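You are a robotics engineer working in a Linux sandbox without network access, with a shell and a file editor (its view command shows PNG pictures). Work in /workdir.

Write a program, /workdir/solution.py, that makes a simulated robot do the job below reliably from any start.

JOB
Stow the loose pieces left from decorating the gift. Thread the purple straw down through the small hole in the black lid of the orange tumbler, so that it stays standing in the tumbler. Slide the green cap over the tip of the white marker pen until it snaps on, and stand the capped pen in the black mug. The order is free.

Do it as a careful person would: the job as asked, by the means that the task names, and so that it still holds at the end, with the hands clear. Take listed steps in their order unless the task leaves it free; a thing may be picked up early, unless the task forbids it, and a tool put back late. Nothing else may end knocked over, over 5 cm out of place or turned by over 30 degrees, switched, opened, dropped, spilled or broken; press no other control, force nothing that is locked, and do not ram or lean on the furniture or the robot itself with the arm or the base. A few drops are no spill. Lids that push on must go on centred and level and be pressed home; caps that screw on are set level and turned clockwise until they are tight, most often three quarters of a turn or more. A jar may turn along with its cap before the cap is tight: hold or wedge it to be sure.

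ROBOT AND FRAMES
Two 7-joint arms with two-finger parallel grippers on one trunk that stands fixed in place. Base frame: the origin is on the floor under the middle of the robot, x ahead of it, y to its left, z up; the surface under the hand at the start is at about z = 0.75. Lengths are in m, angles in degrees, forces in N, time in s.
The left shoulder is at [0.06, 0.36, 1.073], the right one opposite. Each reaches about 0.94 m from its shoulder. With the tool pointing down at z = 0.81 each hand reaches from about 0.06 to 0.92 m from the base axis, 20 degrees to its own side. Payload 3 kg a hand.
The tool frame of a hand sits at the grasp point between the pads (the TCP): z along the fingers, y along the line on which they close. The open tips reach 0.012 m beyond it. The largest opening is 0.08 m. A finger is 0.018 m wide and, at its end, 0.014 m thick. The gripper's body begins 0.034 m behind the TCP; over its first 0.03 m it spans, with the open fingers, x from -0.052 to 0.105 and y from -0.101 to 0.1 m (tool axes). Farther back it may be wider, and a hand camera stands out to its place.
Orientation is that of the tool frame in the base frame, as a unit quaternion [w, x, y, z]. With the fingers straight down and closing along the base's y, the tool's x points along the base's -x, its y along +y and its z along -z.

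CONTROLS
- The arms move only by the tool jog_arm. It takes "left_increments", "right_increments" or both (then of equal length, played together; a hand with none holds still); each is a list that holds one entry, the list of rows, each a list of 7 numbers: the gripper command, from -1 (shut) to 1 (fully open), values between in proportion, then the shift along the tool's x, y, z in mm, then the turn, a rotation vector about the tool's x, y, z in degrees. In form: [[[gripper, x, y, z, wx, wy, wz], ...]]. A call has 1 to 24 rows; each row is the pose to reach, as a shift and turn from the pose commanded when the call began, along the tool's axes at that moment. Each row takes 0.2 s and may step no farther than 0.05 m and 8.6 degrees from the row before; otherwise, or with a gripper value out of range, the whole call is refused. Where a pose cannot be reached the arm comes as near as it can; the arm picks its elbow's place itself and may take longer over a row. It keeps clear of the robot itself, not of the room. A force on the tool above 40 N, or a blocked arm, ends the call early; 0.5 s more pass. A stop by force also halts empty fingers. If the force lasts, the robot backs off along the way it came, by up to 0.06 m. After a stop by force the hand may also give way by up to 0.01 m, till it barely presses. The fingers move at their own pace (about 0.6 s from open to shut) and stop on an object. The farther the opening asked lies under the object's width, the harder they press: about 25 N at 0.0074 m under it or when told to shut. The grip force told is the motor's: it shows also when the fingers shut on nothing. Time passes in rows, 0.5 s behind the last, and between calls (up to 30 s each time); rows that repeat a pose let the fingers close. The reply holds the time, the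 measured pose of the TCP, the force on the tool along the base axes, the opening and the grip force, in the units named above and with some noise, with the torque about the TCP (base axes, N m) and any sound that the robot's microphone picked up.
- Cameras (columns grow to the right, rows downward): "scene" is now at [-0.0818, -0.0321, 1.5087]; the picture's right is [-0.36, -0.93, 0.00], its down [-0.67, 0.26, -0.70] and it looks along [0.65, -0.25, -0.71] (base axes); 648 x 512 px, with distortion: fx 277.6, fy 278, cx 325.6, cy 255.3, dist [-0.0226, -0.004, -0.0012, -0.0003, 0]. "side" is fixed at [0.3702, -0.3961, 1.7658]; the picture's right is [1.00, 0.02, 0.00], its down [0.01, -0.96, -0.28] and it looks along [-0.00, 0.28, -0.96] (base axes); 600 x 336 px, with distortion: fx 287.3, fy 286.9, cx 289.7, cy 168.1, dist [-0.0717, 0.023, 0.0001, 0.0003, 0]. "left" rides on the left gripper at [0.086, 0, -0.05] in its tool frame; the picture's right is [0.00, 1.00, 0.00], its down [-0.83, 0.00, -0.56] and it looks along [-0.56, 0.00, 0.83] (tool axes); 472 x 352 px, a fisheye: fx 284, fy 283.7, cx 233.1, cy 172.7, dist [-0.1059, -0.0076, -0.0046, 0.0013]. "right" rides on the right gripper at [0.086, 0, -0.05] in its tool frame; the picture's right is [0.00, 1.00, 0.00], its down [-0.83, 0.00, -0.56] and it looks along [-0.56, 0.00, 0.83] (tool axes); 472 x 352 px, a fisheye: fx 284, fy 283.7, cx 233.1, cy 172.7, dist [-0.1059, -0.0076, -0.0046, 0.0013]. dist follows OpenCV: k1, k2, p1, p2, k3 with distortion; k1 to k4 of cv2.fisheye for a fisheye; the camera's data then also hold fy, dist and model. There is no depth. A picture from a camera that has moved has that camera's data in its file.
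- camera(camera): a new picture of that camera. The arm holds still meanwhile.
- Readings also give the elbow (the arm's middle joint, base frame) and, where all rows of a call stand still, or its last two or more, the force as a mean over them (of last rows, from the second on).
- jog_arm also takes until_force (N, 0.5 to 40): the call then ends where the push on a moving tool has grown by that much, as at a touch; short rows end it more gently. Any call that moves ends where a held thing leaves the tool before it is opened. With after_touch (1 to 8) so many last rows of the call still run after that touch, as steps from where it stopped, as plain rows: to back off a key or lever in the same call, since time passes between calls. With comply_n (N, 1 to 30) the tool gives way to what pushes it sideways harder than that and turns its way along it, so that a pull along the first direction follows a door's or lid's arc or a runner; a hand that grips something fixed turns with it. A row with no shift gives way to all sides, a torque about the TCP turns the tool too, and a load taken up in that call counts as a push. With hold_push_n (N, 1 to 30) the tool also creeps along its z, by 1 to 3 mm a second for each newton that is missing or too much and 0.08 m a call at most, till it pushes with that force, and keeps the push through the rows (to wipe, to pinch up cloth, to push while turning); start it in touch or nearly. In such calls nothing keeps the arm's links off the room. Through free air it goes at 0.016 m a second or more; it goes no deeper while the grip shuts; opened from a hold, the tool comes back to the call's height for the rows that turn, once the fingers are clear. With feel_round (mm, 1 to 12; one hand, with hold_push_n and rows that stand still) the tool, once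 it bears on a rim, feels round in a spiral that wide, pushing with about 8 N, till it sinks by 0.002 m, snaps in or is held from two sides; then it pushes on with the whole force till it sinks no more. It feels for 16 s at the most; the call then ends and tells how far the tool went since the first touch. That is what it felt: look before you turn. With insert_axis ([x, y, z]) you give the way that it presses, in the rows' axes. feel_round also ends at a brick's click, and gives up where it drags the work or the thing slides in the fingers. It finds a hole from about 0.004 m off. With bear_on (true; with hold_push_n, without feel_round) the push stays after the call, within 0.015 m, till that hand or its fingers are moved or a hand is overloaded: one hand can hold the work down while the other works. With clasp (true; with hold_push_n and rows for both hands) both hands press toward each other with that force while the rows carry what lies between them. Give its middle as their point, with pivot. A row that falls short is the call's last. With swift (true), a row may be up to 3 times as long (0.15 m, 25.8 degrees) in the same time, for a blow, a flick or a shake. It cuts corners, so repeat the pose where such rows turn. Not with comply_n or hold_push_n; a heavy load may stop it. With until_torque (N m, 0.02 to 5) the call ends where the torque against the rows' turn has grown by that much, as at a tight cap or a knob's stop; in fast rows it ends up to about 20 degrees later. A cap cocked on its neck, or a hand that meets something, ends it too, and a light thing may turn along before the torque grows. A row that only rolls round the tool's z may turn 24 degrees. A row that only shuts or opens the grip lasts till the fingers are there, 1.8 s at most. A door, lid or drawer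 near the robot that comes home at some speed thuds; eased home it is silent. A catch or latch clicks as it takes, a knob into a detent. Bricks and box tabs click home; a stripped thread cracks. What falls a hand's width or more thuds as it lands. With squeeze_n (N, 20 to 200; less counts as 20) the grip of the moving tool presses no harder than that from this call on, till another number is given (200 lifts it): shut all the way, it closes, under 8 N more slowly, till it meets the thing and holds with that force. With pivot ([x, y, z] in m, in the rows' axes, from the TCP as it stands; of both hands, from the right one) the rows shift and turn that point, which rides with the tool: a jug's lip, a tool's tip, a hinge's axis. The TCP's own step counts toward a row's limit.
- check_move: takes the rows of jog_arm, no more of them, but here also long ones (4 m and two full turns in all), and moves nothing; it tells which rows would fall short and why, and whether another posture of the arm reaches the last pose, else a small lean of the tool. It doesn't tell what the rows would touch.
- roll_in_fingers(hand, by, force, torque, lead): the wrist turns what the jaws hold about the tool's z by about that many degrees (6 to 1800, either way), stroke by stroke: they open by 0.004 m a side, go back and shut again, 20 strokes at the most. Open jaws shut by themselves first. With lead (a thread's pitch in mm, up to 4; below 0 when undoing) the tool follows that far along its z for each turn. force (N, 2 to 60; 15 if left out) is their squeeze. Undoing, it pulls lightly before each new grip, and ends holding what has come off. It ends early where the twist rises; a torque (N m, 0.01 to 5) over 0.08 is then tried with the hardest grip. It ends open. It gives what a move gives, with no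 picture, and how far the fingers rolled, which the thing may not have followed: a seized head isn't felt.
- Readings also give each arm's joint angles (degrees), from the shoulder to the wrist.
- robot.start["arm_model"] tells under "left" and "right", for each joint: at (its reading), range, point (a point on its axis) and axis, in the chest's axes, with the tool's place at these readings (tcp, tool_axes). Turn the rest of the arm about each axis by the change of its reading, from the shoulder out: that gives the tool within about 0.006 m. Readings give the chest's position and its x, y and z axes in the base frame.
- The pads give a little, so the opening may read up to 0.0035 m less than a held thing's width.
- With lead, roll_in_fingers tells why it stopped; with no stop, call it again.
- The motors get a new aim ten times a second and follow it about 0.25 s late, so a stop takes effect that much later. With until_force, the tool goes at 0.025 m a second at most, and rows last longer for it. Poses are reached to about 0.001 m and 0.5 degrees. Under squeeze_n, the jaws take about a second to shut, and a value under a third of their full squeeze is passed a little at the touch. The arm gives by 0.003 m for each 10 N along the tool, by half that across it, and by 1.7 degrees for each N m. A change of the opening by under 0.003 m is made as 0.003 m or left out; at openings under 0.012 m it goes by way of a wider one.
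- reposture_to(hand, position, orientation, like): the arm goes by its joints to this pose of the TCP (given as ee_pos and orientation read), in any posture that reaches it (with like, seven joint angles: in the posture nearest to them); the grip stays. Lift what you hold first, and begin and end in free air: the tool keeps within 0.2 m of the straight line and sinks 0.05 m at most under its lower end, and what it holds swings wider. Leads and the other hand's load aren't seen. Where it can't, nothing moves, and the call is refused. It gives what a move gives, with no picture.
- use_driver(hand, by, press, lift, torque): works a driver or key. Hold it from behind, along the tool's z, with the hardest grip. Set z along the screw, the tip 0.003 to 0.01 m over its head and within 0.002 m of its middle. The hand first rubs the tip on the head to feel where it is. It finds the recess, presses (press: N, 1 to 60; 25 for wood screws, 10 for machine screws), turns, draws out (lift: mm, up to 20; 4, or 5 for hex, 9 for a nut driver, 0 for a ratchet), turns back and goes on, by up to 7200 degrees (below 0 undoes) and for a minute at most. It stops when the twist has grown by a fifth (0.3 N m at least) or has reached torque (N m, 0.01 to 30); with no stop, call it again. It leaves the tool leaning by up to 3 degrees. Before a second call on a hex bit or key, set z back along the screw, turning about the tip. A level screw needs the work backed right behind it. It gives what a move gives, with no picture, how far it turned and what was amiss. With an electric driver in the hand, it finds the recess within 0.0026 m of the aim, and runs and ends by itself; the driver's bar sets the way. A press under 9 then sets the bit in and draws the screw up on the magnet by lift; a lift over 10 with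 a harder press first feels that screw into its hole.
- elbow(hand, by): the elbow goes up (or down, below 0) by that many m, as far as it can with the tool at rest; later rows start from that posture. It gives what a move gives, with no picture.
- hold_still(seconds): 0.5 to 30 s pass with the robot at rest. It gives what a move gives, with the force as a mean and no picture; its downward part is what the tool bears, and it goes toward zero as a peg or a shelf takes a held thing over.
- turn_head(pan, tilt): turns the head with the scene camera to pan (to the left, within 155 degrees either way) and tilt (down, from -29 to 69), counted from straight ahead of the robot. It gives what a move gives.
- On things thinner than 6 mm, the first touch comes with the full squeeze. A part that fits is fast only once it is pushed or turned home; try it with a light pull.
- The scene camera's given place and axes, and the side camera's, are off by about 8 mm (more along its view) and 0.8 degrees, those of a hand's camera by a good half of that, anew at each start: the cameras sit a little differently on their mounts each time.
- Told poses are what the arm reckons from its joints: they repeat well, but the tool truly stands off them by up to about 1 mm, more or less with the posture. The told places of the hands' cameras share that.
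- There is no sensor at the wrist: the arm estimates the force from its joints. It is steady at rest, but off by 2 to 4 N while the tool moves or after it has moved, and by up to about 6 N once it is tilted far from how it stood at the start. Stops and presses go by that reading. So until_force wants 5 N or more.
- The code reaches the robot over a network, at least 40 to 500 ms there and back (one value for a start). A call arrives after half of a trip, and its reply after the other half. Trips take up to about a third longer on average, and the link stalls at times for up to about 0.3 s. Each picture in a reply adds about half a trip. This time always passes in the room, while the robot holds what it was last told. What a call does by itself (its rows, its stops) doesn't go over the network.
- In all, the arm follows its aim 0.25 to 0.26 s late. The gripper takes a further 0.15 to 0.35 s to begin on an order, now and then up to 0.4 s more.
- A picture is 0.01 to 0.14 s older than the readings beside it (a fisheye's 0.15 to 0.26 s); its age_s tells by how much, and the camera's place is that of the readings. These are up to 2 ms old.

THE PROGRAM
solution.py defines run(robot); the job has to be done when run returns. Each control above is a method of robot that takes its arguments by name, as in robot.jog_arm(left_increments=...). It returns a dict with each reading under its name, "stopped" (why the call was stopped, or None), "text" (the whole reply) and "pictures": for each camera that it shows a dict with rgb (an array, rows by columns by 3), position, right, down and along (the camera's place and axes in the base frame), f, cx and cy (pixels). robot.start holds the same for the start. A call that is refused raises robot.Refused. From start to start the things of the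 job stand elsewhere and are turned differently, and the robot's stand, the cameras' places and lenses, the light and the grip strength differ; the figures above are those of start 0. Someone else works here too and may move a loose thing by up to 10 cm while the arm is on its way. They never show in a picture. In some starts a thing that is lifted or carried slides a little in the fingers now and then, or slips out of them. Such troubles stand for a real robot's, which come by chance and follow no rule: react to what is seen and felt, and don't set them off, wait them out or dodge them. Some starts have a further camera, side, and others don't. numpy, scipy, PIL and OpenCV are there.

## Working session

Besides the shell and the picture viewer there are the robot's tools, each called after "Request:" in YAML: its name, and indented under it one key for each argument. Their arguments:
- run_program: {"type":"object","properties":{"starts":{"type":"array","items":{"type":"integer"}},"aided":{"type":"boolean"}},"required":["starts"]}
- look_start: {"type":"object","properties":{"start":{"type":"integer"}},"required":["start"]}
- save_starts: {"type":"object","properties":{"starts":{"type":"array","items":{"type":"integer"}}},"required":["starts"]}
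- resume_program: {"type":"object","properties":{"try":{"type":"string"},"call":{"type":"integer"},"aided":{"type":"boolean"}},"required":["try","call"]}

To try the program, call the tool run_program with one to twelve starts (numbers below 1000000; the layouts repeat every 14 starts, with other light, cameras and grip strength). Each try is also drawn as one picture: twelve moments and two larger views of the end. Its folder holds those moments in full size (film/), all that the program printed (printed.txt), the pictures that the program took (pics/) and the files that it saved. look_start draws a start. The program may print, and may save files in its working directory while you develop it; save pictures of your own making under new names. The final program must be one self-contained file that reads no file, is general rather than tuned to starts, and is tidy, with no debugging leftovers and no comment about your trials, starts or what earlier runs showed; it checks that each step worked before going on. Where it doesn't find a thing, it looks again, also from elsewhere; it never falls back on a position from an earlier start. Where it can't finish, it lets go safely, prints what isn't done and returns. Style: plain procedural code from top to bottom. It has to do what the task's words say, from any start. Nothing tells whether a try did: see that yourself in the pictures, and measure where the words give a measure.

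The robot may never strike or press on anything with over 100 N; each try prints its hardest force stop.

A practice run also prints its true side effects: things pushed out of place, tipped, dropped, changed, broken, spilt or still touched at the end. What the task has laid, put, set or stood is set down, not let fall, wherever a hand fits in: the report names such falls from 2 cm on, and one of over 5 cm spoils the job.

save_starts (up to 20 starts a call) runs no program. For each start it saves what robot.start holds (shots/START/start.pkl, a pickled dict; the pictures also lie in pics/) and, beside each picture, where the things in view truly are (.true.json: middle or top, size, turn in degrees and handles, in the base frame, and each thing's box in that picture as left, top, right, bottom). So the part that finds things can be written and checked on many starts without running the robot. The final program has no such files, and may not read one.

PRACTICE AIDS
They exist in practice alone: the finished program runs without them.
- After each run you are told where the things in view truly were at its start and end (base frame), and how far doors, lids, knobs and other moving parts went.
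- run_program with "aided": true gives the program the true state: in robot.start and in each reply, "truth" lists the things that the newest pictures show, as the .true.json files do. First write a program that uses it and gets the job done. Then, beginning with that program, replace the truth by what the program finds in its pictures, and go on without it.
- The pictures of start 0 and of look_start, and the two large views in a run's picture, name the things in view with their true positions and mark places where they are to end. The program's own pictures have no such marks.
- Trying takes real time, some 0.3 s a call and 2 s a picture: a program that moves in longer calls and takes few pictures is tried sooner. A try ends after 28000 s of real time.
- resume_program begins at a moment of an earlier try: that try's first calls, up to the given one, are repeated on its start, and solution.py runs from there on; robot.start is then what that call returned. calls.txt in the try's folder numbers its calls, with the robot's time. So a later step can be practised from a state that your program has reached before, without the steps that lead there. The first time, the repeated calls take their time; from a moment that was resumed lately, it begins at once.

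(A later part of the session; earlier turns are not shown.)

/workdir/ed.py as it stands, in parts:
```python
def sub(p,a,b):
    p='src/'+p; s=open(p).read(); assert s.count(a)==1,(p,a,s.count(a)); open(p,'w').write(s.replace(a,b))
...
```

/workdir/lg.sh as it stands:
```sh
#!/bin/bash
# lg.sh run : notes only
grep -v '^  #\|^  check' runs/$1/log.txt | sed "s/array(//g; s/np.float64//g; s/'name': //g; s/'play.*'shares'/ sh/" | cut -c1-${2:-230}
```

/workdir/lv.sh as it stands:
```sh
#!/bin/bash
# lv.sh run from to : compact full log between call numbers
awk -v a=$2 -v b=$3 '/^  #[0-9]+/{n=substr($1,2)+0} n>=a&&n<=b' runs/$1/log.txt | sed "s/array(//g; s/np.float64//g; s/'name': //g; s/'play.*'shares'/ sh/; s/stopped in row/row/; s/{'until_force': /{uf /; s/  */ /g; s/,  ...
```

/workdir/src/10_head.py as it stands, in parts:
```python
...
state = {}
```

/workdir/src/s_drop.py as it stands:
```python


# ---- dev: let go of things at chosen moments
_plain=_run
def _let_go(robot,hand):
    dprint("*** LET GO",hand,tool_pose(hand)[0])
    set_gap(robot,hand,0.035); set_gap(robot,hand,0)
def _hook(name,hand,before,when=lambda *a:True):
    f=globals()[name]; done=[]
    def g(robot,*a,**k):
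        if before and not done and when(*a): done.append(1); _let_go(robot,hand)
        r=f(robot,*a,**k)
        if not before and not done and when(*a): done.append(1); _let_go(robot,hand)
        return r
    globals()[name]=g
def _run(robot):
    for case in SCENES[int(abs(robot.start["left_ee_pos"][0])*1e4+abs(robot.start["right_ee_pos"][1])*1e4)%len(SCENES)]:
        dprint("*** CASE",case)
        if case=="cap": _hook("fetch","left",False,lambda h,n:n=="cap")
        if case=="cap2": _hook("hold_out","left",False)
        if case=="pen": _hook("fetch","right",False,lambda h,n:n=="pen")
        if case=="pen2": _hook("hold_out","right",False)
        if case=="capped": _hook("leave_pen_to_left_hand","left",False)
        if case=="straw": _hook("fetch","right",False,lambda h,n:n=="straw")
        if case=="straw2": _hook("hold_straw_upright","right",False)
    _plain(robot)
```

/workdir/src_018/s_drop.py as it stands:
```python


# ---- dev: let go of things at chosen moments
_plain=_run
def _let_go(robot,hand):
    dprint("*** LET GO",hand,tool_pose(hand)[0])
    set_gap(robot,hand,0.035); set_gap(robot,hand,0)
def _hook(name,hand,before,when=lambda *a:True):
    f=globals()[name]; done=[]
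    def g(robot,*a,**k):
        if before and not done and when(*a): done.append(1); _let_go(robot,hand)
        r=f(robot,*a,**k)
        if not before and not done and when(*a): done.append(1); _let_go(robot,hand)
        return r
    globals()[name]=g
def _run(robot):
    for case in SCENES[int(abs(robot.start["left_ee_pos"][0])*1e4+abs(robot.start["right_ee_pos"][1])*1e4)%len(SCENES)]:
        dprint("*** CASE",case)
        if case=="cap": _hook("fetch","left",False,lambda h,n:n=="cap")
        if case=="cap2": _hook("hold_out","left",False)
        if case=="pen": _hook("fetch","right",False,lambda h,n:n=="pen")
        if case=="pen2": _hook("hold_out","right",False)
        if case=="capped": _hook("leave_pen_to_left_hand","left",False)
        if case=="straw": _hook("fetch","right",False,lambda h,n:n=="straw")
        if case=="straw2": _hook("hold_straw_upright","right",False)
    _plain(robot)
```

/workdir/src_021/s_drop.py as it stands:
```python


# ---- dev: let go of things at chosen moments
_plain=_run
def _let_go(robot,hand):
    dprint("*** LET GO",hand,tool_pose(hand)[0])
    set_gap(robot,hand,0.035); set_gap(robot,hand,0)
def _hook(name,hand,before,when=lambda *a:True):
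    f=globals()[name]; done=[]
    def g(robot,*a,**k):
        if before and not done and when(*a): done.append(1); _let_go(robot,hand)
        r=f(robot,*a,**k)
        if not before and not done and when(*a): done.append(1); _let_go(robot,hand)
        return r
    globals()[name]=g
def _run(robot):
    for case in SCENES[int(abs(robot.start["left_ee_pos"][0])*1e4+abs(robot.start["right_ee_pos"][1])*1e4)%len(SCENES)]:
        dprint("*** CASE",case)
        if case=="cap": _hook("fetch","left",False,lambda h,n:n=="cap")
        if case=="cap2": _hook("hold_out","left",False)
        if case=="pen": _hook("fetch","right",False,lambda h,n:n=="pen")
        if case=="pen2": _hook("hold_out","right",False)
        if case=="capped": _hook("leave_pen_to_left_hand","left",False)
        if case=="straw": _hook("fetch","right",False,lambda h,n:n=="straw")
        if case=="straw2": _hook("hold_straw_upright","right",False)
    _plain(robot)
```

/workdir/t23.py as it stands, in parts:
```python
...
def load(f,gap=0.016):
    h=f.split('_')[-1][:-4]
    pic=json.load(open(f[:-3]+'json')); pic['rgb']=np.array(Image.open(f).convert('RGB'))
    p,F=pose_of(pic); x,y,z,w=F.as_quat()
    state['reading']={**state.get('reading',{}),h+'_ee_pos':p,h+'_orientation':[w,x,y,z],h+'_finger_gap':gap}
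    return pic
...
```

```bash
cd /workdir && for r in 028_start11 028_start2; do ./lg.sh $r 130 | grep -v '^$\|^closer\|^passes\|^tip\|^held\|^mouth' | cut -c1-140; echo; done | head -120; awk '/straw hangs/{f=1} /^grasp straw/{f=0} f' runs/028_start11/log.txt | grep -v "camera\|check" | sed -n '12,50p' | sed "s/array(//g; s/np.float64//g; s/  */ /g; s/, /,/g" | cut -c1-200
```

```text
grasp cap left 12 24 [0.4162 0.2091 0.788 ] 180.0 0.0 [ 2.   4.8  6.9 14.  10.8 20.3  5.2  3.8  5.9  4.7  5.5  3.2  0.   3.2  4.6 
lay {'cap', 'origin': [ 0.0001,  0.    , -0.0093]), 'axis': [-0.,  0.,  1.])} [0.462  0.25   0.7877] 180.0 0.30692503823764916
grasp pen right 13 14 [0.4001 0.1608 0.7631] 114.70727176593473 4.671297561703064 [35.9 27.9 25.1 17.3 22.1 17.1 28.5 28.3 37.2 28
*** left gap 0.0032
*** None
*** None
*** swung 0.0154
grasp cap left 12 24 [0.4636 0.2486 0.788 ] 180.0 0.0 [ 2.  40.9 25.2 33.2 19.8  1.2  1.   0.8  0.7  0.5  0.3  0.2  0.  39.3 23.9 
sight left [0.9333] [0.9333] 4.032419636816161e-06
sight right [0.0544] [0.201] 0.019844077238823706
Setback: the pen can't be made out in the fingers
lay {'pen', 'origin': [-0.0439,  0.    ,  0.0046]), 'axis': [1.    , 0.    , 0.0012]), 'astray': True} [ 0.462  -0.35    0.7632] 5
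grasp pen right 6 14 [ 0.4551 -0.3712  0.7631] 60.2073975609711 0.3834141231627882 [4.  4.8 2.2 3.  0.9 1.7 0.4 1.2 0.6 1.4 1.6 2.
sight left [0.9333] [0.9333] 0.0006076513806248554
sight right [0.668] [0.6256] 0.005905413732196288
sight left [0.6872] [0.7097] 0.0033073413124033377
sight right [0.6676] [0.6607] 0.0061400990269641674
sight left [0.7245] [0.767] 0.0019480473954145306
sight right [0.5155] [0.5137] 0.0007440574280702143
pushed ((0.08896999243925946), (0.00011572122895330504))
sight left [0.6655] [0.653] 0.0004860152953723083
mug [0.542  0.1313 0.845 ] 0.6898812265823344 {'capped pen', 'origin': [ 0.0004, -0.0004, -0.0091]), 'axis': [-0.0066,  0.0029,  1
tail [0.5419 0.131  0.7576] the force on the tool changed by as much as was asked
around [0.4554] [0.0014 0.0004 0.0001]
in mug [np.float32(1.0), np.float32(1.0)]
pen done True
grasp straw right 0 2 [ 0.5155 -0.4463  0.7641] 3.3419244001293893 0.08679319104461797 [ 0.1 31. ]
straw seen [0.7188]
straw seen [0.7097]
straw [ 0.4484 -0.052   0.9542] [-0.0006  0.0091  1.    ] [0.6935 0.7097] lid [ 0.4494 -0.0506  0.9268] [0.8541 0.9288] 0.92852768
straw seen [0.8226]
straw seen [0.7969]
straw [ 0.4494 -0.0507  0.9352] [-0.0014  0.0022  1.    ] [0.8125 0.7969] lid [ 0.4491 -0.0506  0.9268] [0.9298 0.829 ] 0.92911839
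bottom [ 0.4494 -0.0509  0.7544] 0.7485034392957539
in tumbler [np.float32(0.74348843), np.float32(0.73900795)]
*** straw hangs 0.0072
straw seen [0.]
Setback: the straw can't be made out in the fingers
lay {'straw', 'origin': [-0.209,  0.   ,  0.008]), 'axis': [1., 0., 0.]), 'astray': True} [ 0.462  -0.35    0.7631] 180.0 0.869229
Setback: something is in the way of the straw
lay {'straw', 'origin': [-0.209,  0.   ,  0.008]), 'axis': [1., 0., 0.]), 'astray': True} [ 0.462  -0.35    0.7631] 150.0 0.962017
in tumbler [np.float32(0.04988931), np.float32(0.054443143)]
grasp straw right 0 2 [ 0.468  -0.3555  0.7641] 149.84629306733575 0.0 [ 0.  28.5]
straw seen [0.6875]
straw seen [0.6379]
straw [ 0.4487 -0.0527  0.9565] [0.0016 0.0021 1.    ] [0.6875 0.6381] lid [ 0.4493 -0.0509  0.927 ] [0.8185 0.9306] 0.93055555555
straw seen [0.75]
straw seen [0.8125]
straw [ 0.4488 -0.05    0.9358] [ 0.0023 -0.0074  1.    ] [0.7656 0.8125] lid [ 0.4492 -0.0511  0.9268] [0.9715 0.8875] 0.95655964
bottom [ 0.4495 -0.0507  0.7545] 0.7500865730749665
in tumbler [np.float32(0.7389077), np.float32(0.74151975)]
straw done True

grasp cap left 11 24 [0.4169 0.2593 0.788 ] 165.0 3.1666666666666665 [47.3  6.1  6.9 14.6 45.1 28.3 36.6 13.9  7.4  6.5  5.5  3.2 
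lay {'cap', 'origin': [-0.0006,  0.    , -0.0091]), 'axis': [ 0.002, -0.   ,  1.   ])} [0.462  0.3    0.7879] 150.0 0.553540768932
grasp pen left 16 14 [0.4003 0.1794 0.7631] 74.74951834325483 8.187792899408285 [13.8 16.9 15.7 17.7 17.6 19.2 16.3 17.1 16.5 17.3
Setback: the left hand couldn't rise (the held thing left the tool)
grasp cap left 11 24 [0.464  0.2982 0.788 ] 165.0 0.16666666666666666 [ 9.3 25.5 58.8 63.2 60.6 53.6 14.5  0.8  0.7  0.5  0.3  0.2
lay {'cap', 'origin': [ 0.    , -0.    , -0.0086]), 'axis': [-0.004,  0.   ,  1.   ])} [0.462  0.3    0.7884] 150.0 0.261274827741
grasp pen left 140 14 [0.4462 0.1728 0.7631] -152.20276407498088 11.187792899408285 [99.2 84.6 94.4 83.8 91.2 84.8 89.9 76.3 91.6 
lay {'pen', 'origin': [-0.0776, -0.    ,  0.0037]), 'axis': [1.    , 0.    , 0.0021])} [0.362  0.25   0.7631] 90.0 3.6941551360536
grasp pen right 6 14 [0.3598 0.2025 0.7631] 90.23659303570577 1.0 [ 3.4  4.2  1.6  2.4 12.5 14.3  1.   1.8  1.3  2.1  2.2  3.1  4.
*** left gap 0.0
*** None
*** None
*** swung 0.0
grasp cap left 11 24 [0.4623 0.2991 0.788 ] 165.0 0.16666666666666666 [14.6 14.2 56.2 61.8 62.5 55.5 42.2  0.8  6.7  4.7  4.6  0.2
grasp pen right 0 14 [0.4006 0.2149 0.7631] 66.56283798885305 3.4082840236686396 [ 3.4 12.1 11.1 15.2 17.5 19.7 14.1 15.2 14.3 14.
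Setback: the right hand couldn't rise (the held thing left the tool)
grasp pen right 256 14 [0.4271 0.2079 0.7631] 56.008171862822095 7.963459566074951 [36.1 30.6 24.7 19.7 23.6 18.5 23.3 18.3 25.8 2
lay {'pen', 'origin': [-0.0652,  0.    ,  0.0043]), 'axis': [ 1.    , -0.    , -0.0045])} [0.362  0.25   0.7631] -90.0000000000000
grasp pen right 6 14 [0.366  0.2818 0.7631] -90.64882112390788 0.2756010450127797 [3.7 4.3 1.8 2.4 0.7 1.3 0.3 0.9 0.7 1.3 1.8 2.4
Setback: something is in the way to the pen
grasp pen right 7 14 [0.381  0.3231 0.7631] -90.67276584538507 2.169717478123388 [6.5 5.6 4.6 3.7 3.5 2.5 3.1 2.2 3.5 2.5 4.6 3.7 
sight left [0.9667] [0.9667] 0.00012105944821692523
sight right [0.6469] [0.6468] 8.5312661358032e-06
sight left [0.8571] [0.875] 0.006441313515661491
sight right [0.6523] [0.6222] 0.001474055845863135
sight left [0.9643] [0.8214] 0.0015094518798930338
sight right [0.467] [0.3452] 0.016101346644612963
pushed ((0.08885178862008017), (0.00031697014729172886))
sight left [0.6171] [0.6555] 0.004408533001375098
mug [0.5627 0.2329 0.8452] 0.6726364686643423 {'capped pen', 'origin': [ 0.0046, -0.0001, -0.0096]), 'axis': [-0.0408, -0.0035,  0
tail [0.563  0.2328 0.7578] the force on the tool changed by as much as was asked
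around [0.5628] [0.0008 0.0007 0.0003]
in mug [np.float32(0.99966174), np.float32(0.9911527)]
pen done True
grasp straw left 39 2 [ 0.3698 -0.2626  0.7631] 73.05057208966227 6.000000000000001 [31.   9.6]
lay {'straw', 'origin': [0.1155, 0.    , 0.01  ]), 'axis': [-1.    , -0.    ,  0.0028])} [ 0.462  -0.25    0.7643] 90.0 3.73909092
grasp straw right 1 2 [ 0.4624 -0.3421  0.7641] -90.15306303190677 0.0 [49.9  0. ]
straw seen [0.6406]
straw seen [0.6562]
straw [0.4493 0.0302 0.9589] [ 0.0082 -0.1472  0.9891] [0.6562 0.6562] lid [0.4489 0.0001 0.9272] [0.826 0.871] 0.767633084977714
straw seen [0.7752]
straw seen [0.75]
straw [ 0.4479 -0.0004  0.9364] [ 0.0017 -0.0077  1.    ] [0.7757 0.75  ] lid [ 0.4489 -0.0002  0.9271] [0.9722 0.8785] 0.91409935
bottom [ 0.4484 -0.0002  0.7546] 0.7489696291922724
in tumbler [np.float32(0.729291), np.float32(0.7338974)]
*** straw hangs 0.007
straw seen [0.]
Setback: the straw can't be made out in the fingers
lay {'straw', 'origin': [-0.209,  0.   ,  0.008]), 'axis': [1., 0., 0.]), 'astray': True} [ 0.462  -0.3     0.7631] 180.0 0.629131
Setback: something is in the way of the straw
lay {'straw', 'origin': [-0.209,  0.   ,  0.008]), 'axis': [1., 0., 0.]), 'astray': True} [ 0.462  -0.3     0.7631] 150.0 0.721919
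in tumbler [np.float32(0.09375049), np.float32(0.084358506)]
grasp straw right 0 2 [ 0.4716 -0.3055  0.7641] 149.7340098054452 0.0 [ 0.  32.9]
straw seen [0.6613]
straw seen [0.6774]
straw [ 0.4486 -0.0024  0.9549] [0.0013 0.0061 1.    ] [0.6613 0.6774] lid [ 0.449  -0.0003  0.9273] [0.8708 0.937 ] 0.88627967801
straw seen [0.7784]
straw seen [0.7042]
straw [ 0.4486 -0.      0.9363] [0.0028 0.005  1.    ] [0.8041 0.7049] lid [ 0.4488 -0.0001  0.9271] [0.9722 0.8871] 0.92778099079
bottom [ 0.4486 -0.0011  0.7544] 0.7506588009095813
in tumbler [np.float32(0.7376017), np.float32(0.73066264)]
straw done True


Setback: the straw can't be made out in the fingers
 #223 hold_still {'seconds': 1} [-4.9,-18.5,19.4,146.7,103.4,83.1,50.5]
 #224 466.8 r 3 [0.4492,-0.0596,1.2004] F [0.2,0.8,0.8] gap 0.0072 [ -4 -22 18 145 103 83 56] 
 #225 471.1 r 18 [0.4519,-0.4205,1.0902] F [0.1,-0.4,1.5] gap 0.0072 [-25 -28 15 143 8 65 -15] 
 #226 474.3 l 12 [0.4511,0.4198,0.9894] F [-0.8,-1.1,-1.4] gap 0.0603 [ -4 -20 -5 153 -2 47 -6] 
 #227 476.2 l 6 [0.4255,0.5006,1.1446] F [0.9,-1.9,-1.7] gap 0.0603 [ -8 -19 -9 126 -8 90 -15] 
 #229 478.1 r 4 [0.4253,-0.5004,1.1452] F [0.5,-0.8,-1.2] gap 0.0072 [-30 -19 10 126 -3 90 -20] 
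 #231 480.9 l 9 [0.426,0.1995,1.1453] F [-0.9,-1.7,-1.2] gap 0.0603 [ 6 -18 12 124 9 90 16] 
 #233 483.7 r 9 [0.4263,-0.1997,1.1456] F [0.8,-1.0,-0.5] gap 0.0072 [-18 -22 33 124 15 92 10] 
 #235 490.9 l 8 [0.4512,0.4198,0.9897] F [0.2,-1.4,-2.1] gap 0.0603 [ -5 -20 -4 153 -2 47 -7] 
lay {'name': 'straw','origin': [-0.209,0. ,0.008]),'axis': [1.,0.,0.]),'astray': True} [ 0.462 -0.35 0.7631] 180.0 0.8692292722611086
 #236 492.8 r 5 [0.4614,-0.3503,1.1454] F [0.9,-0.6,-0.4] gap 0.0072 [-22 -30 20 136 10 73 -8] 
 #237 495.1 r 8 [0.4618,-0.35,0.9932] F [0.2,0.0,1.2] gap 0.0072 [-23 -21 24 151 11 48 -7] 
 #238 497.3 r 24 [0.4622,-0.3499,0.9662] F [0.2,-0.6,1.4] gap 0.0072 [-23 -17 25 153 11 43 -6] {'until_force': 7} {'stopped': 'stopped in row 7 (right hand): the force on the tool changed'}
 #239 498.6 r 3 [0.4617,-0.3497,0.976] F [1.0,-0.2,-0.5] gap 0.0072 [-22 -19 25 152 11 45 -7] 
 #240 502.6 r 16 [0.6848,-0.3504,0.9754] F [-0.3,-1.5,-0.3] gap 0.0072 [-21 20 24 108 -10 54 7] 
 #241 506.5 r 24 [0.6245,-0.3505,0.9621] F [0.1,0.3,1.4] gap 0.0072 [-23 11 24 123 -6 47 5] {'until_force': 12} {'stopped': 'stopped in row 6 (right hand): the force on the tool changed'}

Setback: something is in the way of the straw
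 #242 hold_still {'seconds': 1} [-22.6,11.1,24.1,122.7,-6.2,46.6,5.2]
 #243 509.7 l 4 [0.4506,0.4201,1.0496] F [-0.8,-1.1,-1.7] gap 0.0603 [ -5 -25 -3 148 -2 57 -7] 
 #244 511.5 r 5 [0.6246,-0.35,1.0512] F [0.0,-1.6,-0.3] gap 0.0072 [-23 4 24 117 -2 58 2] 
 #245 512.8 l 3 [0.4506,0.4197,0.9892] F [-0.2,-0.7,-0.5] gap 0.0603 [ -5 -20 -4 153 -2 47 -7] 
 #246 514.1 r 3 [0.6243,-0.3499,1.0904] F [1.1,-0.2,0.8] gap 0.0072 [-23 2 24 114 -1 64 2] 
 #247 516.2 r 6 [0.4526,-0.4196,1.0899] F [0.7,0.0,-0.4] gap 0.0072 [-25 -28 15 143 8 65 -16] 
 #248 518.1 l 6 [0.4255,0.4993,1.1451] F [-1.4,-1.5,-1.2] gap 0.0603 [-10 -19 -7 126 -7 90 -15] 
 #250 520.0 r 4 [0.4268,-0.4996,1.1459] F [0.8,0.1,-1.5] gap 0.0072 [-30 -19 11 126 -3 90 -20] 
 #252 523.0 l 9 [0.4268,0.1993,1.1453] F [-0.2,-0.4,-1.5] gap 0.0603 [ 5 -18 14 124 10 90 16] 
 #254 525.8 r 9 [0.4266,-0.1996,1.146] F [0.6,-1.3,-0.7] gap 0.0072 [-16 -21 32 124 15 92 10] 
 #256 532.9 l 8 [0.4515,0.4204,0.9897] F [-0.1,-0.9,-1.2] gap 0.0603 [ -7 -20 -2 152 -1 47 -8] 
lay {'name': 'straw','origin': [-0.209,0. ,0.008]),'axis': [1.,0.,0.]),'astray': True} [ 0.462 -0.35 0.7631] 150.0 0.9620170701700863
 #257 535.0 r 6 [0.4622,-0.35,1.1462] F [0.0,-0.2,-0.6] gap 0.0072 [-28 -32 25 136 13 74 20] 
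 #258 537.3 r 8 [0.4616,-0.3491,0.9932] F [1.2,-0.4,0.7] gap 0.0072 [-28 -22 31 151 14 49 20] 
 #259 539.7 r 24 [0.4624,-0.3493,0.9625] F [1.7,-1.1,1.6] gap 0.0072 [-29 -18 32 153 13 43 22] {'until_force': 7} {'stopped': 'stopped in row 8 (right hand): the force on the tool changed'}
 #260 541.0 r 3 [0.4618,-0.3503,0.9718] F [2.1,-1.9,-0.5] gap 0.0072 [-29 -19 31 153 14 45 21] 
 #261 544.9 r 16 [0.6522,-0.4604,0.9713] F [-0.2,-0.9,0.2] gap 0.0072 [-34 17 26 114 -10 51 27] 
 #262 559.4 r 24 [0.4611,-0.3499,0.763] F [1.1,-1.7,0.8] gap 0.007 [-18 21 13 152 -31 9 55] {'until_force': 12} 
 #263 561.1 r 3 [0.4612,-0.35,0.763] F [1.1,-1.7,0.4] gap 0.036 [-18 21 13 152 -31 9 55] 
```

```bash
cd /workdir && n=$(grep -n "in the way to the pen" runs/028_start2/log.txt | cut -d: -f1); sed -n "$((n-9)),$((n+3))p" runs/028_start2/log.txt | sed "s/array(//g; s/np.float64//g; s/('traw[^)]*),*//; s/  */ /g; s/, /,/g" | cut -c1-230; python3 - <<'EOF'
import pickle
c=pickle.load(open('runs/028_start2/calls.pkl','rb')); last=None
for i,(n,k,r) in enumerate(c):
    for t in r.get('truth',[]):
        if t['name']=='mug' and (t['centre'],t['yaw'])!=last:
            last=(t['centre'],t['yaw']); print(i,r['clock'],last,[ (u['name'],u['centre']) for u in r['truth'] if 'marker' in u['name']])
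EOF
```

```text
 check every row is in reach
grasp pen right 6 14 [0.366 0.2818 0.7631] -90.64882112390788 0.2756010450127797 [3.7 4.3 1.8 2.4 0.7 1.3 0.3 0.9 0.7 1.3 1.8 2.4 3.7 4.3]
 #200 443.0 r 19 [0.3672,0.2829,0.9918] F [0.5,1.0,-0.6] gap 0.0359 [ 34 41 42 82 -28 68 -10] 
 #201 445.1 r 7 [0.3682,0.2832,0.85] F [0.2,0.2,-1.8] gap 0.0359 [ 36 52 37 85 -35 55 -6] 
 #202 camera right idx 215 [ (' pen',[0.365,0.259,0.758],-1.0,90),(' cap',[0.452,0.582,0.976],-107.0,0)]
closer [-0.001 0.0012 -0. ] [0.9515]
 #203 446.6 r 2 [0.3645,0.2824,0.8379] F [0.8,0.6,-0.8] gap 0.0359 [ 36 52 37 85 -36 54 -6] 
 #204 450.1 r 16 [0.3649,0.2832,0.7774] F [0.8,-0.8,0.3] gap 0.0359 [ 39 58 33 83 -38 50 -5] {'until_force': 7} {'stopped': 'stopped in row 14 (right hand): the force on the tool change'}

Setback: something is in the way to the pen
 #205 hold_still {'seconds': 1} [38.7,58.3,33.3,83.1,-37.8,49.9,-5.2]
 #206 453.3 l 4 [0.4514,0.5814,1.0498] F [-0.1,-0.8,-1.2] gap 0.0166 [-41 -16 11 139 4 57 -32] 
 #207 456.4 r 12 [0.3665,0.2829,1.0495] F [0.3,0.1,-1.1] gap 0.0359 [ 34 38 44 77 -27 75 -11] Traceback (most recent call last):
  File "<stdin>", line 5, in <module>
KeyError: 'centre'
```

```bash
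cd /workdir && python3 - <<'EOF'
import pickle
c=pickle.load(open('runs/028_start2/calls.pkl','rb')); last={}
for i,(n,k,r) in enumerate(c):
    for t in r.get('truth',[]):
        if t['name'] in('mug','halloween tumbler') and 'centre' in t and (t['centre'],t['yaw'])!=last.get(t['name']):
            last[t['name']]=(t['centre'],t['yaw']); print(i,r['clock'],t['name'],last[t['name']],[ (u['name'],u['centre']) for u in r['truth'] if 'marker' in u['name']])
print(c[217][2]['text'][:900])
EOF
grep -n "left gap\|swung\|Setback\|^grasp" runs/028_start2/log.txt | cut -c1-80 | head -14; ./lv.sh 028_start2 30 44 130 | sed "s/\[('traw.*//"
```

```text
0 0.0 halloween tumbler ([0.45, 0.0, 0.836], -90.0) [('marker pen', [0.399, 0.229, 0.758]), ('marker cap', [0.417, 0.26, 0.773])]
0 0.0 mug ([0.541, 0.22, 0.797], -160.0) [('marker pen', [0.399, 0.229, 0.758]), ('marker cap', [0.417, 0.26, 0.773])]
101 179.5 mug ([0.544, 0.221, 0.797], -161.0) [('marker pen', [0.464, 0.175, 0.758]), ('marker cap', [0.462, 0.3, 0.773])]
102 181.2 mug ([0.544, 0.224, 0.797], -164.0) [('marker pen', [0.464, 0.182, 0.758]), ('marker cap', [0.462, 0.3, 0.773])]
103 184.1 mug ([0.544, 0.232, 0.797], -175.0) [('marker pen', [0.463, 0.18, 0.971]), ('marker cap', [0.462, 0.3, 0.773])]
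clock: 450.1
left_ee_pos: [0.4518, 0.5819, 0.9898]
left_orientation: [-0.001, -0.001, 1.0, -0.002]
left_wrist_force: [0.5, -1.6, -1.3]
left_ft_torque: [0.27, 0.08, -0.03]
left_finger_gap: 0.0166
left_grip_force: 41.8
left_joint angles: [-41.4, -10.3, 11.8, 143.1, 3.1, 47.2, -31.7]
left_elbow: [0.0879, 0.362, 1.3979]
right_ee_pos: [0.3649, 0.2832, 0.7774]
right_orientation: [0.002, -0.703, 0.711, -0.001]
right_wrist_force: [0.8, -0.8, 0.3]
right_ft_torque: [-0.01, -0.1, -0.04]
right_finger_gap: 0.0359
right_grip_force: 0.1
right_joint angles: [38.7, 58.3, 33.3, 83.1, -37.8, 49.9, -5.2]
right_elbow: [0.27, -0.1342, 1.1811]
right joints allow a turn about the tool's z of: [160.0, -210.0]
chest position: [-0.0001, -0.0001, 1.073]
chest axes: [[1.0, 0.0, 0.0], [0.0, 1.0, 0.0], [0.0, 0.0, 1.0]]
head pan, tilt: [-0.6, 47.0]
stopped in row 14 (right hand): the force on the tool changed by as muc
17:grasp cap left 11 24 [0.4169 0.2593 0.788 ] 165.0 3.1666666666666665 [47.3  6
47:grasp pen left 16 14 [0.4003 0.1794 0.7631] 74.74951834325483 8.1877928994082
57:Setback: the left hand couldn't rise (the held thing left the tool)
76:grasp cap left 11 24 [0.464  0.2982 0.788 ] 165.0 0.16666666666666666 [ 9.3 2
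107:grasp pen left 140 14 [0.4462 0.1728 0.7631] -152.20276407498088 11.18779289
133:grasp pen right 6 14 [0.3598 0.2025 0.7631] 90.23659303570577 1.0 [ 3.4  4.2
148:*** left gap 0.0
156:*** swung 0.0
170:grasp cap left 11 24 [0.4623 0.2991 0.788 ] 165.0 0.16666666666666666 [14.6 
183:grasp pen right 0 14 [0.4006 0.2149 0.7631] 66.56283798885305 3.408284023668
194:Setback: the right hand couldn't rise (the held thing left the tool)
215:grasp pen right 256 14 [0.4271 0.2079 0.7631] 56.008171862822095 7.963459566
241:grasp pen right 6 14 [0.366  0.2818 0.7631] -90.64882112390788 0.27560104501
249:Setback: something is in the way to the pen
 #30 57.3 l 6 [0.4261,0.4994,1.146] F [1.0,0.3,-0.6] gap 0.04 [-10 -19 -7 126 -7 91 -15] 
 #31 camera left idx 33 
 #32 59.5 r 6 [0.4265,-0.5007,1.1453] F [-0.9,-0.4,-0.8] gap 0.0799 [ -1 -20 -15 125 -9 91 -13] 
 #33 camera right idx 35 
 #34 62.3 l 9 [0.4263,0.1988,1.1454] F [1.1,0.1,0.1] gap 0.04 [ 4 -18 15 124 10 91 16] 
 #35 camera left idx 37 
 #36 65.2 r 9 [0.4255,-0.2006,1.1455] F [-0.4,0.4,-0.2] gap 0.0799 [ 12 -18 7 124 8 90 17] 
 #37 camera right idx 39 
 #38 67.8 r 8 [0.4512,-0.4203,0.9898] F [1.6,0.4,-0.8] gap 0.0799 [ 0 -20 -9 152 -4 48 -6] 
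 #39 69.5 l 5 [0.3975,0.2294,0.9986] F [1.0,-0.8,-0.2] gap 0.04 [ 4 -13 14 142 10 75 12] 
 #40 camera left idx 42 
 check every row is in reach
grasp pen left 16 14 [0.4003 0.1794 0.7631] 74.74951834325483 8.187792899408285 [13.8 16.9 15.7 17.7 17.6 19.2 16.3 17.1 16.5 17.3
 #41 74.5 l 16 [0.4004,0.1792,0.9901] F [0.2,-0.7,0.0] gap 0.0359 [ 21 -22 7 154 4 48 -80] 
 #42 76.6 l 7 [0.3997,0.1793,0.8482] F [0.3,0.8,-1.4] gap 0.0359 [ 20 1 8 159 -1 20 -77] 
 #43 camera left idx 46 
closer [-0.0014 0.001 0.0002] [0.8489]
 #44 78.1 l 2 [0.3991,0.1802,0.8379] F [0.0,-0.9,0.8] gap 0.0359 [ 20 3 8 159 -2 18 -76] 
```

```bash
cd /workdir && cat src/s_case.py; python3 - <<'EOF'
from ed import *
sub('s_drop.py','''        if case=="cap": _hook''','''        if case=="leftpen":
            w,p,used=working_grasps,passing_grasps,[]
            def W(t): return [(g[0]+50*(t["name"]=="pen" and "pen"!=state["held"].get("left",{}).get("name") and not used),*g[1:]) for g in w(t)]
            def P(t):
                if state["held"].get("left",{}).get("name")=="pen": used.append(1)
                return [(g[0]+50*(t["name"]=="pen" and g[1]=="right" and not used),*g[1:]) for g in p(t)]
            globals().update(working_grasps=W,passing_grasps=P)
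        if case=="cap": _hook''')
EOF
echo 'SCENES=[["leftpen"]]' > src/s_case.py; ./build.sh src/s_drop.py src/s_case.py
```

```text
SCENES=[["cap2"],["pen2"],["cap","straw2"],["capped","straw"]]
```

Request:
run_program:
  starts: [9]
  aided: true

```text
start 9: the program ran to its end; ended at 463 s after 245 calls; force stops 0; side effects: none; picture: runs/029_start9/film.png
truly, at the start (base frame, m): straw middle [0.383, -0.418, 0.754], turned 141.0 degrees; straw hole top [0.45, 0.0, 0.754], turned -100.0 degrees; marker pen middle [0.399, 0.229, 0.758], turned 1.0 degrees; mug top [0.538, 0.177, 0.757], turned -65.0 degrees; candy corn plush toy middle [0.753, 0.242, 0.894]; pouch of peanut butter cups middle [0.655, -0.175, 0.847], turned -112.0 degrees; mug middle [0.546, 0.161, 0.797], turned -65.0 degrees; pouch of crispy chocolates middle [0.8, -0.265, 0.845], turned -102.0 degrees; black bath bomb box middle [0.748, 0.202, 0.804], turned -79.0 degrees; marker cap middle [0.417, 0.26, 0.773], turned -90.0 degrees; navy box lid middle [0.856, 0.216, 0.862], turned -78.0 degrees; wooden gift tag middle [0.59, 0.425, 0.752], turned -82.0 degrees; candy jar lid middle [0.8, -0.45, 0.862], turned -90.0 degrees; tumbler lid middle [0.45, 0.0, 0.92], turned -90.0 degrees; wooden gift tag middle [0.67, 0.45, 0.752], turned -140.0 degrees; bath bomb box flap middle [0.773, 0.078, 0.803], turned to 0.0 degrees (shut 0.0, open 150.0)
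truly, at the end (base frame, m): straw middle [0.45, 0.001, 0.869], turned -63.0 degrees; straw hole top [0.45, 0.0, 0.754], turned -100.0 degrees; marker pen middle [0.54, 0.176, 0.816], turned 160.0 degrees; mug top [0.538, 0.177, 0.757], turned -65.0 degrees; wooden gift tag middle [0.59, 0.425, 0.752], turned -82.0 degrees; marker cap middle [0.54, 0.176, 0.868], turned -72.0 degrees; wooden gift tag middle [0.67, 0.45, 0.752], turned -140.0 degrees; mug middle [0.546, 0.161, 0.797], turned -65.0 degrees; wrapped peanut butter cup middle [0.664, -0.546, 0.762], turned 70.0 degrees; wrapped peanut butter cup middle [0.648, -0.587, 0.762], turned 110.0 degrees; candy bowl middle [0.68, -0.575, 0.781], turned -90.0 degrees; pouch of peanut butter cups middle [0.655, -0.175, 0.847], turned -112.0 degrees; wrapped peanut butter cup middle [0.683, -0.579, 0.762], turned -90.0 degrees; wrapped peanut butter cup middle [0.702, -0.55, 0.762], turned 30.0 degrees; candy jar lid middle [0.8, -0.45, 0.862], turned -90.0 degrees; wrapped peanut butter cup middle [0.691, -0.609, 0.762], turned -50.0 degrees
truly, parts that move: bath bomb box flap turns from 0 (shut) to 150 (open) degrees: 0 at the start, 0 to 0 on the way, 0 at the end
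Setback: the left hand didn't get through (the held thing left the tool)
Setback: the left hand couldn't rise (the held thing left the tool)
Setback: the fingers missed the pen
```

```bash
cd /workdir && ./lg.sh 029_start9 130 | grep -v '^$\|^passes\|^tip\|^held\|^mouth\|^sight\|^straw' | cut -c1-140; grep -n -B3 "left the tool;" runs/029_start9/log.txt | sed "s/array(//g; s/np.float64//g; s/('traw[^)]*),*//; s/  */ /g; s/, /,/g" | cut -c1-200;  n=$(grep -n "missed the pen" runs/029_start9/log.txt | cut -d: -f1); sed -n "$((n-9)),$((n))p" runs/029_start9/log.txt | sed "s/array(//g; s/np.float64//g; s/('traw[^)]*),*//; s/  */ /g; s/, /,/g" | cut -c1-200
```

```text
*** CASE leftpen
grasp cap left 11 24 [0.4151 0.2589 0.788 ] 165.0 3.1801660334834767 [ 6.3  6.1 22.3 34.6 26.8 42.7  7.   6.8  8.   7.2  6.3  3.2 
closer [ 0.0004  0.0007 -0.    ] [0.9783]
lay {'cap', 'origin': [-0.0002,  0.    , -0.0092]), 'axis': [ 0.0017, -0.    ,  1.    ])} [0.459  0.45   0.7878] 180.0 0.401228940
Setback: the left hand didn't get through (the held thing left the tool)
grasp cap left 12 24 [0.458  0.4505 0.788 ] 180.0 0.0 [ 8.8  8.5  4.7 12.3 16.  16.5 13.4  8.8  3.7  0.5  0.3  0.2  0.   0.2  3.3 
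closer [ 0.0007  0.0003 -0.    ] [1.]
lay {'cap', 'origin': [ 0.0003,  0.    , -0.0094]), 'axis': [ 0.004, -0.   ,  1.   ])} [0.456  0.45   0.7876] 180.0 0.395796701631
grasp pen left 138 14 [0.3972 0.2474 0.7631] 90.87529236882317 6.914639484431919 [100.6  92.7  92.5  84.8  93.7  91.7  97.4  96.2 
closer [ 0.0011 -0.0001 -0.0001] [0.9085]
Setback: the left hand couldn't rise (the held thing left the tool)
grasp cap left 12 24 [0.4556 0.4488 0.788 ] 180.0 0.0 [ 8.8  7.8  1.7 11.9 14.7 15.6 14.7  8.2  3.7  0.5  0.3  0.2  0.   0.2  0.3 
closer [ 0.0008  0.0002 -0.    ] [1.]
grasp pen right 12 14 [0.4252 0.2148 0.7631] 114.83845624205445 3.8829007482431255 [63.7 63.1 61.8 60.9 59.4 57.6 55.3 52.5 51.3 4
closer [0.0013 0.0005 0.0001] [0.963]
Setback: the fingers missed the pen
grasp pen right 6 14 [0.3372 0.1829 0.7631] 101.70328230791321 0.8449256991532524 [32.1 34.3  6.3  8.5  1.4  2.2  0.8  1.7  1.1  1
closer [ 0.0016  0.0008 -0.    ] [0.9623]
grasp pen right 6 14 [0.3515 0.1312 0.7631] 100.17030921270653 0.8028154054023742 [25.8 28.2  2.5  3.3  1.3  2.2  0.8  1.6  1.   1
closer [0.0016 0.001  0.    ] [0.9623]
pushed ((0.08866255779011421), (0.0006655068549522785))
mug [0.5379 0.1758 0.845 ] 0.7286472299395257 {'capped pen', 'origin': [ 0.0011,  0.    , -0.012 ]), 'axis': [-0.008 , -0.0085,  0
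tail [0.5384 0.1753 0.7604] the force on the tool changed by as much as was asked
around [0.5475] [0.0012 0.0007 0.0001]
in mug [np.float32(1.0), np.float32(1.0)]
grasp straw right 1 2 [ 0.4534 -0.4771  0.7641] -39.17871544396868 0.0 [31.  0.]
closer [ 0.0027 -0.     -0.    ] [1.]
bottom [0.4491 0.0002 0.7546] 0.7477850975245807
in tumbler [np.float32(0.744007), np.float32(0.7438228)]
32- check every row is in reach
33-lay {'name': 'cap','origin': [-0.0002,0. ,-0.0092]),'axis': [ 0.0017,-0. ,1. ])} [0.459 0.45 0.7878] 180.0 0.4012289409348318
34- #27 55.5 l 4 [0.4587,0.4502,0.9898] F [-0.1,0.6,0.7] gap 0.0167 [ -7 -18 -6 151 -2 47 -11] 
35: #28 57.3 l 6 [0.4583,0.4506,0.8777] F [0.5,0.9,1.3] gap 0.0 [ -6 -1 -6 155 0 27 -13] {'stopped': 'stopped in row 6 (left hand): the held thing left the tool; ','heard': 'thud'}
--
94- #76 148.9 l 2 [0.3981,0.247,0.8376] F [0.9,1.3,-0.3] gap 0.036 [ 15 0 3 164 0 16 -70] 
95- #77 152.8 l 16 [0.3989,0.2473,0.7631] F [0.1,0.1,1.1] gap 0.036 [ 17 17 0 161 -4 2 -68] {'until_force': 7} 
96- #78 154.5 l 3 [0.3988,0.2474,0.7631] F [0.1,0.0,1.1] gap 0.0156 [ 17 17 0 161 -4 2 -68] 
97: #79 156.1 l 11 [0.3987,0.2473,0.8554] F [1.1,-0.3,0.8] gap 0.0 [ 14 -4 5 164 1 20 -72] {'stopped': 'stopped in row 5 (left hand): the held thing left the tool; '}
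 #107 213.1 r 11 [0.4253,0.2152,0.9905] F [0.8,-1.9,-1.5] gap 0.0357 [ 67 28 -12 92 7 60 118] 
 #108 215.3 r 7 [0.4253,0.2159,0.8486] F [1.4,-0.9,0.2] gap 0.0357 [ 69 40 -13 96 13 46 115] 
 #109 camera right idx 118 [ (' pen',[0.427,0.238,0.758],-179.0,90),(' cap',[0.45,0.539,0.975],-73.0,0)]
closer [0.0013 0.0005 0.0001] [0.963]
 #110 216.8 r 2 [0.4259,0.2163,0.8384] F [0.7,-2.0,0.6] gap 0.0357 [ 70 41 -15 95 14 45 114] 
 #111 220.8 r 16 [0.4267,0.2172,0.7632] F [1.5,0.4,-1.2] gap 0.0357 [ 71 50 -15 92 19 40 111] {'until_force': 7} 
 #112 222.5 r 3 [0.4268,0.2171,0.7632] F [1.5,0.4,-1.3] gap 0.0 [ 71 50 -16 92 19 40 111] 
 #113 224.5 r 3 [0.4269,0.2171,0.7632] F [1.5,0.4,-1.2] gap 0.036 [ 71 50 -15 92 19 40 111] 

Setback: the fingers missed the pen
```

```bash
cd /workdir && echo 'SCENES=[["cap2"],["cap2"],["pen2"],["capped","straw"]]' > src/s_case.py; ./build.sh src/s_drop.py src/s_case.py
```

```text
(no output)
```

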